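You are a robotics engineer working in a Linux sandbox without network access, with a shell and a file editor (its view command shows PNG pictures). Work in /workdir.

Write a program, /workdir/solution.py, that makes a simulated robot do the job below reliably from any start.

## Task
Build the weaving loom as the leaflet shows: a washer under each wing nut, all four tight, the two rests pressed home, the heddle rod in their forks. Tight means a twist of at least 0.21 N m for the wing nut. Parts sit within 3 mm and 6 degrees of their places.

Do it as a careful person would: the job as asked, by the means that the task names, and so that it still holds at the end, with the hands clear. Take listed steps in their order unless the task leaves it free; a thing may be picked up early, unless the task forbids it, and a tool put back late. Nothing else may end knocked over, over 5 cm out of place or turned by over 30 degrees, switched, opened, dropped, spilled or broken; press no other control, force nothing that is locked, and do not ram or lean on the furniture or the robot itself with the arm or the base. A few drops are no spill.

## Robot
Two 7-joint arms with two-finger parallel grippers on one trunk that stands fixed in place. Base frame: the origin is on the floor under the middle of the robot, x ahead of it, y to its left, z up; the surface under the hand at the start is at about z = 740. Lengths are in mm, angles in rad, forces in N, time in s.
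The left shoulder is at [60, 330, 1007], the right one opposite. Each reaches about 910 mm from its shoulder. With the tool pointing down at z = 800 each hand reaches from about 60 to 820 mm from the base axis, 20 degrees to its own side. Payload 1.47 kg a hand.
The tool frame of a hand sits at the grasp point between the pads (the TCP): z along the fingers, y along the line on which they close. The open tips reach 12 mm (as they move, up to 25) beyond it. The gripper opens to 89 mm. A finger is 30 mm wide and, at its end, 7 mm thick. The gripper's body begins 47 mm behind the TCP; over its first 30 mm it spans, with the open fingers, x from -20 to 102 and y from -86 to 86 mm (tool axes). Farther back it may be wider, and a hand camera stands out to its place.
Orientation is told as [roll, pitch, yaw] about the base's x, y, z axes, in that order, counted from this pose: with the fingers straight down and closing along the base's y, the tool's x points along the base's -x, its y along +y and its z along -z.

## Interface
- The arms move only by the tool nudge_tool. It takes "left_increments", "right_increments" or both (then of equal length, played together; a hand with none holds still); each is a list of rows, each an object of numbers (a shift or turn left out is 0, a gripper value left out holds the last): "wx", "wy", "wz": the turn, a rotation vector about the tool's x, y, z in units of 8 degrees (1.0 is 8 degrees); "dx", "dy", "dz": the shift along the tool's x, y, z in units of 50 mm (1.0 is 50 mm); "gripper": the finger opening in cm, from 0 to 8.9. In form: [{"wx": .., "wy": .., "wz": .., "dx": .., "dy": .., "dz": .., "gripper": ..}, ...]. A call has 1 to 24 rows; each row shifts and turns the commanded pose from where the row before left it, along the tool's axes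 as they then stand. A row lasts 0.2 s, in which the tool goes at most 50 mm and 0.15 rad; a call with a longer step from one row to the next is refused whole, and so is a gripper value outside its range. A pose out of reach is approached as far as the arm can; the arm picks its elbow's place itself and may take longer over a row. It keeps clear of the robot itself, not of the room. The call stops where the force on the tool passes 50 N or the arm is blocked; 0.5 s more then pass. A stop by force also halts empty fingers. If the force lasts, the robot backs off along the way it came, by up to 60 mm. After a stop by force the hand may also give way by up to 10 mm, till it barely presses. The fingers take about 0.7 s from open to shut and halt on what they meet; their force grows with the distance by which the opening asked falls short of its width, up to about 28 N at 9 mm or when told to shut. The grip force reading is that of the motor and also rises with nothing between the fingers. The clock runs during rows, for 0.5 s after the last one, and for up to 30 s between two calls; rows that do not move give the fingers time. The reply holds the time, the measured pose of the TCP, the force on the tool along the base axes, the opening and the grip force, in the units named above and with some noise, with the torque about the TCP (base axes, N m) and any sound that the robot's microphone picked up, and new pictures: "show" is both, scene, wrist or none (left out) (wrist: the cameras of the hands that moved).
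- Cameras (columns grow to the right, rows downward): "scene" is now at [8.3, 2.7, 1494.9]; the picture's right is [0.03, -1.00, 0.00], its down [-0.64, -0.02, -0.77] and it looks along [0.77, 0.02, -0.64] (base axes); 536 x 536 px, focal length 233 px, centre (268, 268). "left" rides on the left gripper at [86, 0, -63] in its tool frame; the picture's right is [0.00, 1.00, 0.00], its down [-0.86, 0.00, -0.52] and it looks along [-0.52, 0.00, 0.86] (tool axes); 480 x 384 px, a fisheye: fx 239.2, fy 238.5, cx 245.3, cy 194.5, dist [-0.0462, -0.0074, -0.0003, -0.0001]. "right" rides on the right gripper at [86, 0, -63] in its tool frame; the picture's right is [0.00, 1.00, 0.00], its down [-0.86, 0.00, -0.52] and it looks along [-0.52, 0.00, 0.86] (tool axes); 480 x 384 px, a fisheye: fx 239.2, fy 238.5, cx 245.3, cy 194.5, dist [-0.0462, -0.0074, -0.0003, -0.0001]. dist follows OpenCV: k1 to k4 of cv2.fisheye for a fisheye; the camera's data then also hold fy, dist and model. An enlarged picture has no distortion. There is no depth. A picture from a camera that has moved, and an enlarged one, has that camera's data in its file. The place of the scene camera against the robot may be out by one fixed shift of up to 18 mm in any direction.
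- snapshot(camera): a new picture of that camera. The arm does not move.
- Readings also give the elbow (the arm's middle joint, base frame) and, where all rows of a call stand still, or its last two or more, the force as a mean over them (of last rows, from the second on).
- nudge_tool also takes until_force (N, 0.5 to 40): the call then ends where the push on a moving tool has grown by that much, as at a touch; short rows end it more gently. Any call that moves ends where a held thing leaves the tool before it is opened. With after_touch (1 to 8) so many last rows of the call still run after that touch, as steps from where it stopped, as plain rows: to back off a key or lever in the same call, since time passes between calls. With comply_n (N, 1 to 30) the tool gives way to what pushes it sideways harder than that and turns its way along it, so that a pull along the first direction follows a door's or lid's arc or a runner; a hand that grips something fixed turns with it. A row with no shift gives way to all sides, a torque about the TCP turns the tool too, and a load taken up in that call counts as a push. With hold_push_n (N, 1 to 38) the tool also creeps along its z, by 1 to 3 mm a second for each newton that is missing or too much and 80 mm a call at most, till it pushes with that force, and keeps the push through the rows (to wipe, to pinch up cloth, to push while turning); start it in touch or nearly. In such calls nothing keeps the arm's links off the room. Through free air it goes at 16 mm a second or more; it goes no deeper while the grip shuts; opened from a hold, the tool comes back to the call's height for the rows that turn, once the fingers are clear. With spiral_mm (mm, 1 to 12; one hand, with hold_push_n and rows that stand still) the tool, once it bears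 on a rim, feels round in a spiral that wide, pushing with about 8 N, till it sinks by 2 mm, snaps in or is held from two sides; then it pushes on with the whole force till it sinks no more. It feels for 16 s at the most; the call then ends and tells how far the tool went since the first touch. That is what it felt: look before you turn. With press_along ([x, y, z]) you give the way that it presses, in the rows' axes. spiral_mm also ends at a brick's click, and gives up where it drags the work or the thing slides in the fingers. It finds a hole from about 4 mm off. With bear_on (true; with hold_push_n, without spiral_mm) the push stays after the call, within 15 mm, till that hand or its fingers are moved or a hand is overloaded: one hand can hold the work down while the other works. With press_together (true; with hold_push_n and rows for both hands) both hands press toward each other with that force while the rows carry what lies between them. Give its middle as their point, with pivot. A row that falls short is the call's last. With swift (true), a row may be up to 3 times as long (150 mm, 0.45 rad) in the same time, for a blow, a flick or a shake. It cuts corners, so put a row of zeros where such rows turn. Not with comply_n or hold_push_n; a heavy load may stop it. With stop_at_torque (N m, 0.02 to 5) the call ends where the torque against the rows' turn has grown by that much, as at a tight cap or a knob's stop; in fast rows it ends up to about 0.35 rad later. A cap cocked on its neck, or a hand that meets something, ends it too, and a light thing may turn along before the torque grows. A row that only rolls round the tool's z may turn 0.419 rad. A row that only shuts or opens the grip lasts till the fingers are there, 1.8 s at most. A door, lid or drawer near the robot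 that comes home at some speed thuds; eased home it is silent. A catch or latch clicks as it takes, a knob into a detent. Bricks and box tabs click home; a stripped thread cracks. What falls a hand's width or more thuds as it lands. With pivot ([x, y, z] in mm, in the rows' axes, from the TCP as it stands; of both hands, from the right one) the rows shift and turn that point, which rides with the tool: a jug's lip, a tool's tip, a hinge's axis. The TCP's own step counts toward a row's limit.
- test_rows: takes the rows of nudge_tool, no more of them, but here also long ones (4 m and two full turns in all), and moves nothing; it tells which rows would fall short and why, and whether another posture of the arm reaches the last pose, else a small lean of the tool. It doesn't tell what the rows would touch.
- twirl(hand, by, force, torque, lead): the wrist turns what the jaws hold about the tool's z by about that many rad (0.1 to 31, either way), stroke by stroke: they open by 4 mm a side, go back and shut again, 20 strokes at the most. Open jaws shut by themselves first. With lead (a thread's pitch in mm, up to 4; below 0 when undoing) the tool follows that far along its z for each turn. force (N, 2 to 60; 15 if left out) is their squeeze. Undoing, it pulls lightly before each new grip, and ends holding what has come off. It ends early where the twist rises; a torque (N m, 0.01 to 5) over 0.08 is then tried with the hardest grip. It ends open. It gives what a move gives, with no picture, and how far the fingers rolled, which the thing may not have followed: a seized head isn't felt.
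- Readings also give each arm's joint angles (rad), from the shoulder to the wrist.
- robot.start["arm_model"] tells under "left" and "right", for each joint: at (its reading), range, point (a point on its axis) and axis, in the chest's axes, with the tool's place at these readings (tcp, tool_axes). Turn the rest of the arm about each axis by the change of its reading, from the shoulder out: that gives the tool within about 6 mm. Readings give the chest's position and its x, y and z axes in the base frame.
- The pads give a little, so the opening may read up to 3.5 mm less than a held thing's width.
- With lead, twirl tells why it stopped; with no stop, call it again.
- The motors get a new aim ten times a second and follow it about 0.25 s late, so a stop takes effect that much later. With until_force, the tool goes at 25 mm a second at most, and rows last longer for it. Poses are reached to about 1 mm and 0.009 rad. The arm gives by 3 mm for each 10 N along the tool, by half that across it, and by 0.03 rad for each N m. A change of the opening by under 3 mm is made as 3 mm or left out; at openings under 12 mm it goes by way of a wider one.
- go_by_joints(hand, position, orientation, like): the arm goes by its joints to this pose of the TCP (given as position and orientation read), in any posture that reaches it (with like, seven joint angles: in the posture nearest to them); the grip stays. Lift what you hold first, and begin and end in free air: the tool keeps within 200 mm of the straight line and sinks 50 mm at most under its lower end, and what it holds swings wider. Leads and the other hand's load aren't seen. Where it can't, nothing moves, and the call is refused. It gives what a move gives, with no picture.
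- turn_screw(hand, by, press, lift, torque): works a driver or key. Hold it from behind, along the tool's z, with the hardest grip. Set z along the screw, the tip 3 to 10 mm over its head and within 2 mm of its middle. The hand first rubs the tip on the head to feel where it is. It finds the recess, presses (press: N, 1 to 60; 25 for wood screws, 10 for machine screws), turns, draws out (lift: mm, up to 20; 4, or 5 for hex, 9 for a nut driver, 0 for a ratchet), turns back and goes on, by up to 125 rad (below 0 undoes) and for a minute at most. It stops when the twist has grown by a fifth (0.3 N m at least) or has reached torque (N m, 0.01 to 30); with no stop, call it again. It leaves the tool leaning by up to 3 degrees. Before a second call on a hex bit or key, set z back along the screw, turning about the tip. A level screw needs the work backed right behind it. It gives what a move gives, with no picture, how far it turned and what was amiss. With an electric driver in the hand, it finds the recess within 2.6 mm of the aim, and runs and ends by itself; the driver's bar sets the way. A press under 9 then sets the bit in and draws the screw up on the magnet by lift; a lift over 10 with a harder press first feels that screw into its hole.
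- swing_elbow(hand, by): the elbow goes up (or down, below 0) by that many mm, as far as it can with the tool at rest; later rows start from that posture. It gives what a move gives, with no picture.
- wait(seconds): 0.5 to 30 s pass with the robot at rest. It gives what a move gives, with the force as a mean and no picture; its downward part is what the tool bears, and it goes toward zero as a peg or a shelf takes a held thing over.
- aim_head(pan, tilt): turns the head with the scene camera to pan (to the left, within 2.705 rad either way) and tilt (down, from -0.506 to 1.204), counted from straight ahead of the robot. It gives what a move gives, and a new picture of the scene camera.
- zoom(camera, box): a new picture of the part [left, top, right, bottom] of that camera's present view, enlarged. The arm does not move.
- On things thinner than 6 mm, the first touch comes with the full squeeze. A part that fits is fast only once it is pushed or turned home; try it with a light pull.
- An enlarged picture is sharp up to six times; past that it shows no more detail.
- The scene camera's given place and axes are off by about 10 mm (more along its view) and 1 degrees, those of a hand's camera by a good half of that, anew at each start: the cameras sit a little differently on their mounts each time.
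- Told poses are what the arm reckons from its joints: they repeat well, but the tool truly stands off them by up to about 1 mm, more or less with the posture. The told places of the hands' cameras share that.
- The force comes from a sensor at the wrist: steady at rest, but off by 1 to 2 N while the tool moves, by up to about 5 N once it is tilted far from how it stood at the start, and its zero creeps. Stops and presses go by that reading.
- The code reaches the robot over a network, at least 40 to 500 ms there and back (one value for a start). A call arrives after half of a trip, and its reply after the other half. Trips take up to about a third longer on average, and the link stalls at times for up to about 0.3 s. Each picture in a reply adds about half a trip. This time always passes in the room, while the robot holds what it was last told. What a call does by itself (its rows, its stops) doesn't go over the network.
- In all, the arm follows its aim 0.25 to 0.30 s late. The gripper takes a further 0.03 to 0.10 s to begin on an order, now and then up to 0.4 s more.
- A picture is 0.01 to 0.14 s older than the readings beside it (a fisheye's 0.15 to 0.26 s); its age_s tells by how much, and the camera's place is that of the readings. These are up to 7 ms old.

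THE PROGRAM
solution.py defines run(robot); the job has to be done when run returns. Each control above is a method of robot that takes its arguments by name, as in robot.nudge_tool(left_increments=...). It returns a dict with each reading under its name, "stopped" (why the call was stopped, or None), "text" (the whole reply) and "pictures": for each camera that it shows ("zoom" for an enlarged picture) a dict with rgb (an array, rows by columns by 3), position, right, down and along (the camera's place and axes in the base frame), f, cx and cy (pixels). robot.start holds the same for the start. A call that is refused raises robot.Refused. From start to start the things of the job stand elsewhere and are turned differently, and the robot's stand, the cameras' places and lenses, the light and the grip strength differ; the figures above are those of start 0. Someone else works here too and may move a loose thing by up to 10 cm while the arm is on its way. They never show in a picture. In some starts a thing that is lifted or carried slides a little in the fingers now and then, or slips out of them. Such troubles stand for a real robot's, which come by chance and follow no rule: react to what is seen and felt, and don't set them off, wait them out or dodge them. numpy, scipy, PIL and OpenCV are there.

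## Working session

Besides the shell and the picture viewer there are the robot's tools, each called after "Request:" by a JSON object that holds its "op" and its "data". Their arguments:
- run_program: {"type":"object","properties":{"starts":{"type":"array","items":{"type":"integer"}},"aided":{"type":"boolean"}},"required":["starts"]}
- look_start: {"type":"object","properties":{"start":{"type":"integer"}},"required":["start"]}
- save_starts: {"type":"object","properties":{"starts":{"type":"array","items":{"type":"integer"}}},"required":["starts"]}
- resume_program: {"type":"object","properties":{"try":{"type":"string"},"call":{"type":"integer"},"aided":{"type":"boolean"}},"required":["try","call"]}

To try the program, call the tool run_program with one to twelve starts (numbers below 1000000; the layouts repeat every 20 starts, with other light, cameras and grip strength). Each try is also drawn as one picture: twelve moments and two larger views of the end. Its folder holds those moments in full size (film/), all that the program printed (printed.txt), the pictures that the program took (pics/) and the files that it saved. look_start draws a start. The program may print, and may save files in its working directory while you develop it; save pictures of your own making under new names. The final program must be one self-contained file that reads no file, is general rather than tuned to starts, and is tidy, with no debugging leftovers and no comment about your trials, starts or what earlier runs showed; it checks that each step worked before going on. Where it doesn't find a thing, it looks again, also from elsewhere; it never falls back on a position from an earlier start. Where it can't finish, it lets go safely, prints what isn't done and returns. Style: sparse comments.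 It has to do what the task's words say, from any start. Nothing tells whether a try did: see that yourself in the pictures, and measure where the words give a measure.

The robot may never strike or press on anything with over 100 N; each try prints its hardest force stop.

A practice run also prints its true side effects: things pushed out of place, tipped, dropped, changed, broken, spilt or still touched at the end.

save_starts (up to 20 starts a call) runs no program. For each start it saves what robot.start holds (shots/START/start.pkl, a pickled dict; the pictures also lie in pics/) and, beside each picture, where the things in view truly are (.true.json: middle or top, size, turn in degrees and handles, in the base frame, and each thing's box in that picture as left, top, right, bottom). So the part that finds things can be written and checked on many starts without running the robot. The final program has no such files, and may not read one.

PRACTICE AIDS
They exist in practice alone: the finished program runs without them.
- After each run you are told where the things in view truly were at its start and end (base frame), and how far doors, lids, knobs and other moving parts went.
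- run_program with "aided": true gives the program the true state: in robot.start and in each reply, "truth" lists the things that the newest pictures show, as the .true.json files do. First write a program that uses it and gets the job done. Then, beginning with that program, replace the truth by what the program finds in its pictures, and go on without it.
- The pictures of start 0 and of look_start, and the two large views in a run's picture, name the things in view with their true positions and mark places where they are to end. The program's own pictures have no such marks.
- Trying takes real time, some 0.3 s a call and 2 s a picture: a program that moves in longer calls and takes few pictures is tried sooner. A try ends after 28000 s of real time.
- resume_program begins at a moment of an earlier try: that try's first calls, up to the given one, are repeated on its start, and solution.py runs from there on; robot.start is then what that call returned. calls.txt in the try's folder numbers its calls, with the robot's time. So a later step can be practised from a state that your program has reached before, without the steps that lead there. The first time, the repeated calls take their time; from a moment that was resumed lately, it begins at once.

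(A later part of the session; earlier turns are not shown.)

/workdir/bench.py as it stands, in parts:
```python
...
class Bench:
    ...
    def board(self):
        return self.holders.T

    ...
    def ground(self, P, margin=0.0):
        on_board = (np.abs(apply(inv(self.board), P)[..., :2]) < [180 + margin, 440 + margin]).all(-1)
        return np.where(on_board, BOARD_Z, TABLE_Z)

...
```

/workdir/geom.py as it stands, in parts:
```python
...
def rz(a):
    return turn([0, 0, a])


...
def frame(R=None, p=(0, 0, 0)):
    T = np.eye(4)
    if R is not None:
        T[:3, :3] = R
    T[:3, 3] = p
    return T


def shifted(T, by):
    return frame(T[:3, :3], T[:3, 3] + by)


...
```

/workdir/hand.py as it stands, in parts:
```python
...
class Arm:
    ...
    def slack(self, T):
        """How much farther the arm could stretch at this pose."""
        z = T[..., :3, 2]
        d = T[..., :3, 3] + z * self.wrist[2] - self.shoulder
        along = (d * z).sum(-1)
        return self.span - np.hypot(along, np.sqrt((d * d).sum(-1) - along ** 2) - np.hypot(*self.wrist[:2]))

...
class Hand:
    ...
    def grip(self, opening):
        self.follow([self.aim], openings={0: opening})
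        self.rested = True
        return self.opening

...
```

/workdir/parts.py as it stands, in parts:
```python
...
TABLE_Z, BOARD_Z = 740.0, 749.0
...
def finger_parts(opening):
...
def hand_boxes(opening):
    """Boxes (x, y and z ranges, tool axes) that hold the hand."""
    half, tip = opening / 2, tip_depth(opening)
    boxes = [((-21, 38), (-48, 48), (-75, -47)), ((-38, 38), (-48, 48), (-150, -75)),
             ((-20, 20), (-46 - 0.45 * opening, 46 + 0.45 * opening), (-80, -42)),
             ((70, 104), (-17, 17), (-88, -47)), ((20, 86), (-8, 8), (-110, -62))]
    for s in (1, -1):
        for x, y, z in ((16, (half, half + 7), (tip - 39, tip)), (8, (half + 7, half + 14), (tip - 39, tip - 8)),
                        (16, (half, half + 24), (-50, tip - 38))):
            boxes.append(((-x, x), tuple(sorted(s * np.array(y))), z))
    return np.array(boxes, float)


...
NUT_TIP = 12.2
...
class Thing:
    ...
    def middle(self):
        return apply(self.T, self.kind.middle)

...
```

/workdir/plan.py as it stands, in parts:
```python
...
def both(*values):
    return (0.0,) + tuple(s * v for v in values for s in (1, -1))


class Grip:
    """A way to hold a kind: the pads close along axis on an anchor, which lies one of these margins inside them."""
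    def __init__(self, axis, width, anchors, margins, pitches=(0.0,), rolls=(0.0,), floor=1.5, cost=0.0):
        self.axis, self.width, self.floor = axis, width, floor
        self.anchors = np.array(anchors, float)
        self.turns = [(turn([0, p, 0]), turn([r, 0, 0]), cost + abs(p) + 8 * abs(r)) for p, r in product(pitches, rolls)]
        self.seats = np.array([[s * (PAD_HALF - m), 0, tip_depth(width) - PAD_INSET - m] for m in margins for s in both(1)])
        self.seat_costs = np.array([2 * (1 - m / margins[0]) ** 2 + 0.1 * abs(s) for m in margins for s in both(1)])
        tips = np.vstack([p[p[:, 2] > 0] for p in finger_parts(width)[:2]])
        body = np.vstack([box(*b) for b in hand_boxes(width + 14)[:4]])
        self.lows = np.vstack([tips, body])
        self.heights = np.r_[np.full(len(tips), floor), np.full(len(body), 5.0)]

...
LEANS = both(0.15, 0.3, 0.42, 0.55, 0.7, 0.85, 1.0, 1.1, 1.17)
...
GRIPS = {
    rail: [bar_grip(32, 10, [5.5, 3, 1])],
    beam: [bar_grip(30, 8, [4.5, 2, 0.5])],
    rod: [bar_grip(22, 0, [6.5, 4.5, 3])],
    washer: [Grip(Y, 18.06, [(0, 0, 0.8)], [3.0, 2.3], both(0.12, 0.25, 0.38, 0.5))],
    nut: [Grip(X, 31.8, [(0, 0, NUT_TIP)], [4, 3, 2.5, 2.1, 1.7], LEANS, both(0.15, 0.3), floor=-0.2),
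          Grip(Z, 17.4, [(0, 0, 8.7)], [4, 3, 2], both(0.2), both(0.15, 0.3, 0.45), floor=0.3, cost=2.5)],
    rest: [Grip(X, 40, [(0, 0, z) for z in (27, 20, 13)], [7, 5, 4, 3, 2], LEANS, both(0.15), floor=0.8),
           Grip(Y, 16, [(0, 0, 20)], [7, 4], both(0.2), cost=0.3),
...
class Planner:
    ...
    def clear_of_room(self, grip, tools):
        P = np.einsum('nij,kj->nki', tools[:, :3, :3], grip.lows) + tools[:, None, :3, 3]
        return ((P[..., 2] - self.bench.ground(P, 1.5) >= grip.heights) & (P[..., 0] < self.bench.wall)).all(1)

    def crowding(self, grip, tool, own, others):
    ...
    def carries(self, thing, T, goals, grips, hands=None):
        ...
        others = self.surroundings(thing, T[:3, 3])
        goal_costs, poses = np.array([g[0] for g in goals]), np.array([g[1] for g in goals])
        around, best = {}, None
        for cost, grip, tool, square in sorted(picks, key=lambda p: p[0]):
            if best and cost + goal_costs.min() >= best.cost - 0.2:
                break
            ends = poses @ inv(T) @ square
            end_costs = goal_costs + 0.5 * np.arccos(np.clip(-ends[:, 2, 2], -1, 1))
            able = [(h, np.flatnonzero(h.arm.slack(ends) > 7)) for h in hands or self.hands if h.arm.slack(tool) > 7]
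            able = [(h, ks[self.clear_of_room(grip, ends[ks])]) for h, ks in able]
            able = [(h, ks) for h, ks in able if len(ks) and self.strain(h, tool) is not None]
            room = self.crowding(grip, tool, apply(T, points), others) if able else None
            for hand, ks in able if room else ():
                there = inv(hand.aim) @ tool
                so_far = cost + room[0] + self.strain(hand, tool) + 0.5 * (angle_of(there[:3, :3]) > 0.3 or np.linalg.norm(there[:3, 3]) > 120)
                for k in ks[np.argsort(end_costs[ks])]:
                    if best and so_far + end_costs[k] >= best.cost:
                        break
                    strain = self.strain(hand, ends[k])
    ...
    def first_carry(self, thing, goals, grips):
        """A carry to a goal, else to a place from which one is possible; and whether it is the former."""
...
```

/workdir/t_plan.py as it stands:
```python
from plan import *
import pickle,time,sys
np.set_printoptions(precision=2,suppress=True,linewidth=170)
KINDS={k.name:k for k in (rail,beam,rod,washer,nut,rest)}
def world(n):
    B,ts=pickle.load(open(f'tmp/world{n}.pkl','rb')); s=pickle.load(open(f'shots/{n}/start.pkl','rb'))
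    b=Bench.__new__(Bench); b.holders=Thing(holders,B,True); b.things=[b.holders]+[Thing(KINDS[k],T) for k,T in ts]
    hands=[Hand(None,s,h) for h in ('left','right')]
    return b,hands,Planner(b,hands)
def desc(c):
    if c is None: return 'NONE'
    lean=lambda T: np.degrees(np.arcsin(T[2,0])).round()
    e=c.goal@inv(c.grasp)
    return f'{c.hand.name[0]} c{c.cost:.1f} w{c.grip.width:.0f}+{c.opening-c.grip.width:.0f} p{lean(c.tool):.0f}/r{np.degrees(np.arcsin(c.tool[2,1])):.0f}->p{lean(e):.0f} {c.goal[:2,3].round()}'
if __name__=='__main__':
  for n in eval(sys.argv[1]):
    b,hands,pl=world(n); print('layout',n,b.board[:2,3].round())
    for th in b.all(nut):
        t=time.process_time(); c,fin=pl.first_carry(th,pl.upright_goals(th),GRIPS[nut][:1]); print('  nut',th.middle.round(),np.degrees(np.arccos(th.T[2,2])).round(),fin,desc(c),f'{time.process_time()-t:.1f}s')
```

View /workdir/tmp/a.png

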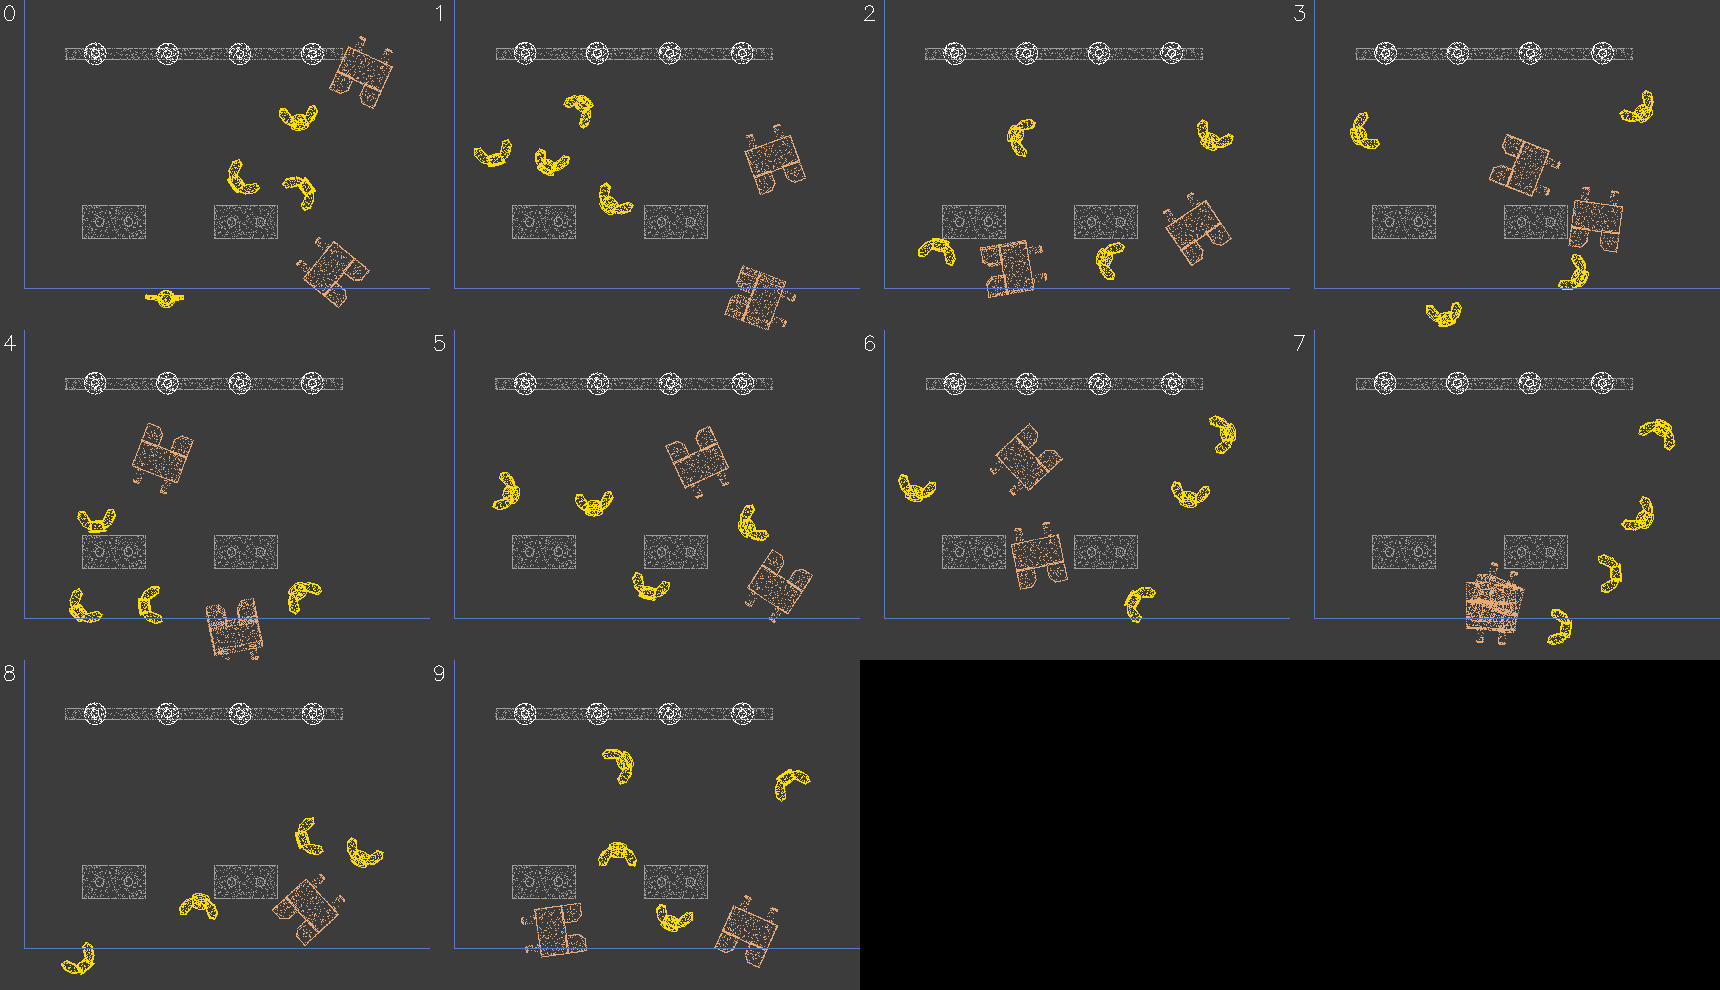

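```bash
cd /workdir && python3 - <<'EOF'
s=open('plan.py').read()
s=s.replace('''        P = np.einsum('nij,kj->nki', tools[:, :3, :3], grip.lows) + tools[:, None, :3, 3]
        return ((P[..., 2] - self.bench.ground(P, 1.5) >= grip.heights) & (P[..., 0] < self.bench.wall)).all(1)
''','''        clear = (tools[:, 2, 2] < -0.3) & ((tools[:, 2, :3] @ grip.lows.T - grip.heights).min(1) + tools[:, 2, 3] >= TABLE_Z)
        P = grip.lows @ tools[clear, :3, :3].transpose(0, 2, 1) + tools[clear, None, :3, 3]
        clear[clear] = ((P[..., 2] - self.bench.ground(P, 1.5) >= grip.heights) & (P[..., 0] < self.bench.wall)).all(1)
        return clear
''')
s=s.replace('''        tips = np.vstack([p[p[:, 2] > 0] for p in finger_parts(width)[:2]])
''','''        tips = np.vstack([p[p[:, 2] > 0] for p in finger_parts(width)[:2]])
        tips = tips[np.abs(tips[:, 1]) > width / 2 + 3]
''')
s=s.replace('''            able = [(h, np.flatnonzero(h.arm.slack(ends) > 7)) for h in hands or self.hands if h.arm.slack(tool) > 7]
            able = [(h, ks[self.clear_of_room(grip, ends[ks])]) for h, ks in able]
''','''            ks = np.flatnonzero(self.clear_of_room(grip, ends))
            able = [(h, ks[h.arm.slack(ends[ks]) > 7]) for h in hands or self.hands if len(ks)]
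''')
s=s.replace('''    nut: [Grip(X, 31.8, [(0, 0, NUT_TIP)], [4, 3, 2.5, 2.1, 1.7], LEANS, both(0.15, 0.3), floor=-0.2),
          Grip(Z, 17.4, [(0, 0, 8.7)], [4, 3, 2], both(0.2), both(0.15, 0.3, 0.45), floor=0.3, cost=2.5)],
    rest: [Grip(X, 40, [(0, 0, z) for z in (27, 20, 13)],''','''    nut: [Grip(X, 31.8, [(0, 0, NUT_TIP)], [4, 3, 2.5, 2.1, 1.7], LEANS, both(0.15), floor=-0.2)],
    rest: [Grip(X, 40, [(0, 0, z) for z in (27, 20, 13, 33)],''')
open('plan.py','w').write(s)
s=open('parts.py').read()
s=s.replace("((70, 104), (-17, 17), (-88, -47)), ((20, 86), (-8, 8), (-110, -62))]","((70, 104), (-17, 17), (-88, -47)), ((20, 86), (-8, 8), (-110, -62))]")
open('parts.py','w').write(s)
EOF
cat >> t_plan.py <<'EOF'
    for th in b.all(rest):
        c0=b.board@frame(p=[-150,35,0]); goals=[(0,frame(rz(a),c0[:3,3]+[x,0,20+6])) for x in (0,) for a in (np.pi/2,-np.pi/2)]
        b.things=[t for t in b.things if t.kind not in (rail,beam)]
        for x in (0,184):
            t=time.process_time(); c,fin=pl.first_carry(th,[(0,shifted(g,[x,0,0])) for _,g in goals],GRIPS[rest][:2]); print('  rest',th.middle.round(),np.degrees(np.arccos(th.T[2,2])).round(),fin,desc(c),f'{time.process_time()-t:.1f}s')
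EOF
timeout 560 python3 t_plan.py "range(0,10)"
```

```text
layout 0 [689. 121.]
  nut [ 690. -229.  755.] 99.0 False NONE 6.2s
  nut [ 741. -238.  755.] 97.0 True r c4.0 w32+14 p39/r-7->p-24 [376.  25.] 0.4s
  nut [ 738. -176.  754.] 116.0 False r c5.7 w32+14 p0/r-1->p0 [368.  15.] 5.0s
  nut [ 627. -327.  750.] 10.0 True r c0.7 w32+14 p0/r-7->p-7 [374.  21.] 0.5s
  rest [ 792. -138.  758.] 91.0 True r c2.4 w40+14 p49/r1->p-42 [539. 156.] 0.8s
  rest [ 792. -138.  758.] 91.0 True r c2.4 w40+14 p49/r1->p-42 [723. 156.] 0.6s
  rest [ 765. -304.  758.] 89.0 False r c4.4 w40+14 p9/r1->p9 [444.  13.] 10.4s
  rest [ 765. -304.  758.] 89.0 False r c4.3 w40+14 p9/r1->p9 [444.  13.] 2.7s
layout 1 [640. 169.]
  nut [ 565. -121.  759.] 69.0 False NONE 0.3s
  nut [ 593. -199.  755.] 115.0 False NONE 4.8s
  nut [ 540. -166.  759.] 71.0 False NONE 0.3s
  nut [ 494. -159.  755.] 98.0 True r c1.9 w32+14 p0/r3->p69 [369. -83.] 1.2s
  rest [ 717. -281.  755.] 91.0 True r c2.4 w40+14 p-22/r21->p67 [490. 204.] 0.4s
  rest [ 717. -281.  755.] 91.0 True r c2.4 w40+14 p-22/r21->p67 [674. 204.] 0.1s
  rest [ 726. -163.  757.] 90.0 True r c2.2 w40+14 p-24/r-1->p66 [490. 204.] 0.2s
  rest [ 726. -163.  757.] 90.0 True r c2.2 w40+14 p-24/r-1->p66 [674. 204.] 0.2s
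layout 2 [644. 170.]
  nut [ 651. -246.  754.] 115.0 False NONE 5.4s
  nut [ 738. -144.  754.] 116.0 False r c5.8 w32+14 p0/r-1->p-0 [405.  14.] 2.5s
  nut [ 577. -143.  755.] 115.0 False l c6.8 w32+14 p31/r5->p31 [403.  26.] 3.3s
  nut [ 508. -238.  755.] 100.0 True r c3.2 w32+14 p0/r-2->p71 [411.  17.] 0.5s
  rest [ 572. -253.  760.] 89.0 False r c7.0 w50+14 p-0/r1->p-0 [399.  29.] 19.3s
  rest [ 572. -253.  760.] 89.0 False r c7.0 w50+14 p-0/r1->p-0 [396.  24.] 10.3s
  rest [ 722. -219.  758.] 89.0 True r c2.0 w40+14 p-17/r-2->p72 [494. 206.] 0.2s
  rest [ 722. -219.  758.] 89.0 True r c1.9 w40+14 p-17/r-2->p72 [678. 206.] 0.1s
layout 3 [690. 168.]
  nut [ 727. -261.  754.] 110.0 False NONE 4.1s
  nut [ 781. -123.  754.] 117.0 True r c3.2 w32+14 p57/r1->p-27 [459. -29.] 0.3s
  nut [ 551. -142.  755.] 111.0 False NONE 2.7s
  nut [ 618. -293.  750.] 108.0 False NONE 0.3s
  rest [ 745. -214.  757.] 90.0 False r c9.1 w50+6 p0/r-0->p-0 [446.  28.] 12.7s
  rest [ 745. -214.  757.] 90.0 False r c9.1 w50+6 p0/r-0->p-0 [446.  28.] 6.3s
  rest [ 686. -172.  758.] 91.0 True l c2.5 w40+14 p57/r-2->p-34 [541. 204.] 0.9s
  rest [ 686. -172.  758.] 91.0 True l c2.5 w40+14 p57/r-2->p-34 [725. 204.] 0.4s
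layout 4 [641. 170.]
  nut [ 692. -251.  755.] 115.0 True r c3.7 w32+14 p-24/r-11->p62 [408.  17.] 0.3s
  nut [ 566. -259.  755.] 97.0 True r c2.3 w32+9 p-23/r-14->p53 [407.  18.] 1.7s
  nut [ 510. -262.  755.] 104.0 True r c4.2 w32+5 p-9/r0->p62 [408.  16.] 0.6s
  nut [ 522. -189.  755.] 96.0 True r c3.4 w32+9 p0/r4->p68 [408.  17.] 0.7s
  rest [ 637. -283.  753.] 72.0 True r c1.6 w40+14 p0/r3->p72 [491. 205.] 1.0s
  rest [ 637. -283.  753.] 72.0 True r c1.5 w40+14 p0/r3->p72 [675. 205.] 0.6s
  rest [ 574. -138.  757.] 90.0 True l c2.2 w40+14 p40/r0->p-50 [491. 205.] 0.7s
  rest [ 574. -138.  757.] 90.0 True l c2.2 w40+14 p40/r0->p-50 [675. 205.] 0.5s
layout 5 [690. 120.]
  nut [ 553. -215.  756.] 119.0 True l c3.2 w32+14 p66/r-6->p-24 [417. -84.] 0.6s
  nut [ 758. -243.  754.] 115.0 False NONE 4.2s
  nut [ 673. -295.  755.] 101.0 False NONE 2.8s
  nut [ 626. -224.  756.] 116.0 True r c4.1 w32+14 p65/r-6->p-25 [458. -78.] 0.4s
  rest [ 778. -295.  757.] 90.0 False r c5.1 w40+14 p9/r0->p9 [448.   9.] 7.2s
  rest [ 778. -295.  757.] 90.0 False r c5.0 w40+14 p9/r0->p9 [448.   9.] 2.4s
  rest [ 715. -192.  758.] 92.0 True r c1.9 w40+14 p-24/r1->p67 [540. 155.] 0.6s
  rest [ 715. -192.  758.] 92.0 True r c1.9 w40+14 p-24/r1->p67 [724. 155.] 0.2s
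layout 6 [641.  70.]
  nut [ 672. -358.  755.] 98.0 True r c1.7 w32+14 p-8/r-12->p70 [368. -31.] 0.7s
  nut [ 743. -217.  755.] 114.0 True r c5.0 w32+5 p57/r-2->p-24 [410. -78.] 0.5s
  nut [ 487. -262.  754.] 115.0 True l c3.1 w32+14 p63/r2->p-24 [368. -33.] 0.7s
  nut [ 715. -267.  754.] 116.0 False r c5.7 w32+14 p0/r1->p0 [359. -27.] 3.5s
  rest [ 589. -318.  757.] 90.0 False r c7.0 w50+14 p0/r0->p0 [394.  26.] 17.0s
  rest [ 589. -318.  757.] 90.0 False r c6.8 w50+14 p0/r0->p0 [394.  26.] 9.0s
  rest [ 577. -240.  757.] 90.0 True r c2.2 w40+14 p-32/r1->p59 [491. 105.] 0.3s
  rest [ 577. -240.  757.] 90.0 True r c2.0 w40+14 p-24/r1->p66 [675. 105.] 0.2s
layout 7 [640. 170.]
  nut [ 732. -185.  756.] 116.0 True l c4.0 w32+14 p62/r2->p-25 [407. -84.] 0.6s
  nut [ 707. -233.  756.] 93.0 True r c2.4 w32+14 p48/r-8->p-24 [406. -28.] 1.4s
  nut [ 748. -116.  754.] 110.0 True r c2.7 w32+14 p63/r-3->p-23 [407. -27.] 0.4s
  nut [ 665. -278.  748.] 93.0 False NONE 0.3s
  rest [ 613. -253.  770.] 80.0 False NONE 19.6s
  rest [ 613. -253.  770.] 80.0 False NONE 8.7s
  rest [ 608. -267.  753.] 85.0 False NONE 6.8s
  rest [ 608. -267.  753.] 85.0 False NONE 1.3s
layout 8 [639.  20.]
  nut [ 605. -385.  754.] 116.0 True r c2.9 w32+14 p67/r-1->p-25 [407. -80.] 0.6s
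  nut [ 506. -431.  747.] 92.0 False NONE 0.3s
  nut [ 696. -328.  755.] 97.0 True r c4.0 w32+5 p-9/r-0->p60 [367. -82.] 0.7s
  nut [ 741. -341.  754.] 114.0 False r c5.5 w32+14 p0/r-1->p-0 [410. -75.] 4.4s
  rest [ 698. -386.  757.] 90.0 True r c4.1 w40+6 p-24/r-1->p66 [489.  55.] 1.7s
  rest [ 698. -386.  757.] 90.0 True r c3.9 w40+6 p-24/r-1->p66 [673.  55.] 1.2s
layout 9 [691.  70.]
  nut [ 791. -232.  755.] 97.0 False r c5.0 w32+14 p31/r2->p31 [451. -86.] 5.1s
  nut [ 648. -293.  755.] 114.0 False NONE 3.9s
  nut [ 650. -216.  754.] 112.0 True r c4.2 w32+9 p63/r0->p-25 [459. -78.] 0.5s
  nut [ 694. -345.  758.] 110.0 False NONE 0.4s
  rest [ 758. -355.  758.] 89.0 True r c1.8 w40+14 p24/r2->p-65 [541. 105.] 0.6s
  rest [ 758. -355.  758.] 89.0 True r c1.6 w40+14 p-17/r-2->p72 [725. 105.] 0.3s
  rest [ 595. -356.  757.] 90.0 False r c7.2 w50+14 p-0/r0->p-0 [466.  11.] 17.5s
  rest [ 595. -356.  757.] 90.0 False r c7.1 w50+14 p-0/r0->p-0 [466.  11.] 9.1s
```

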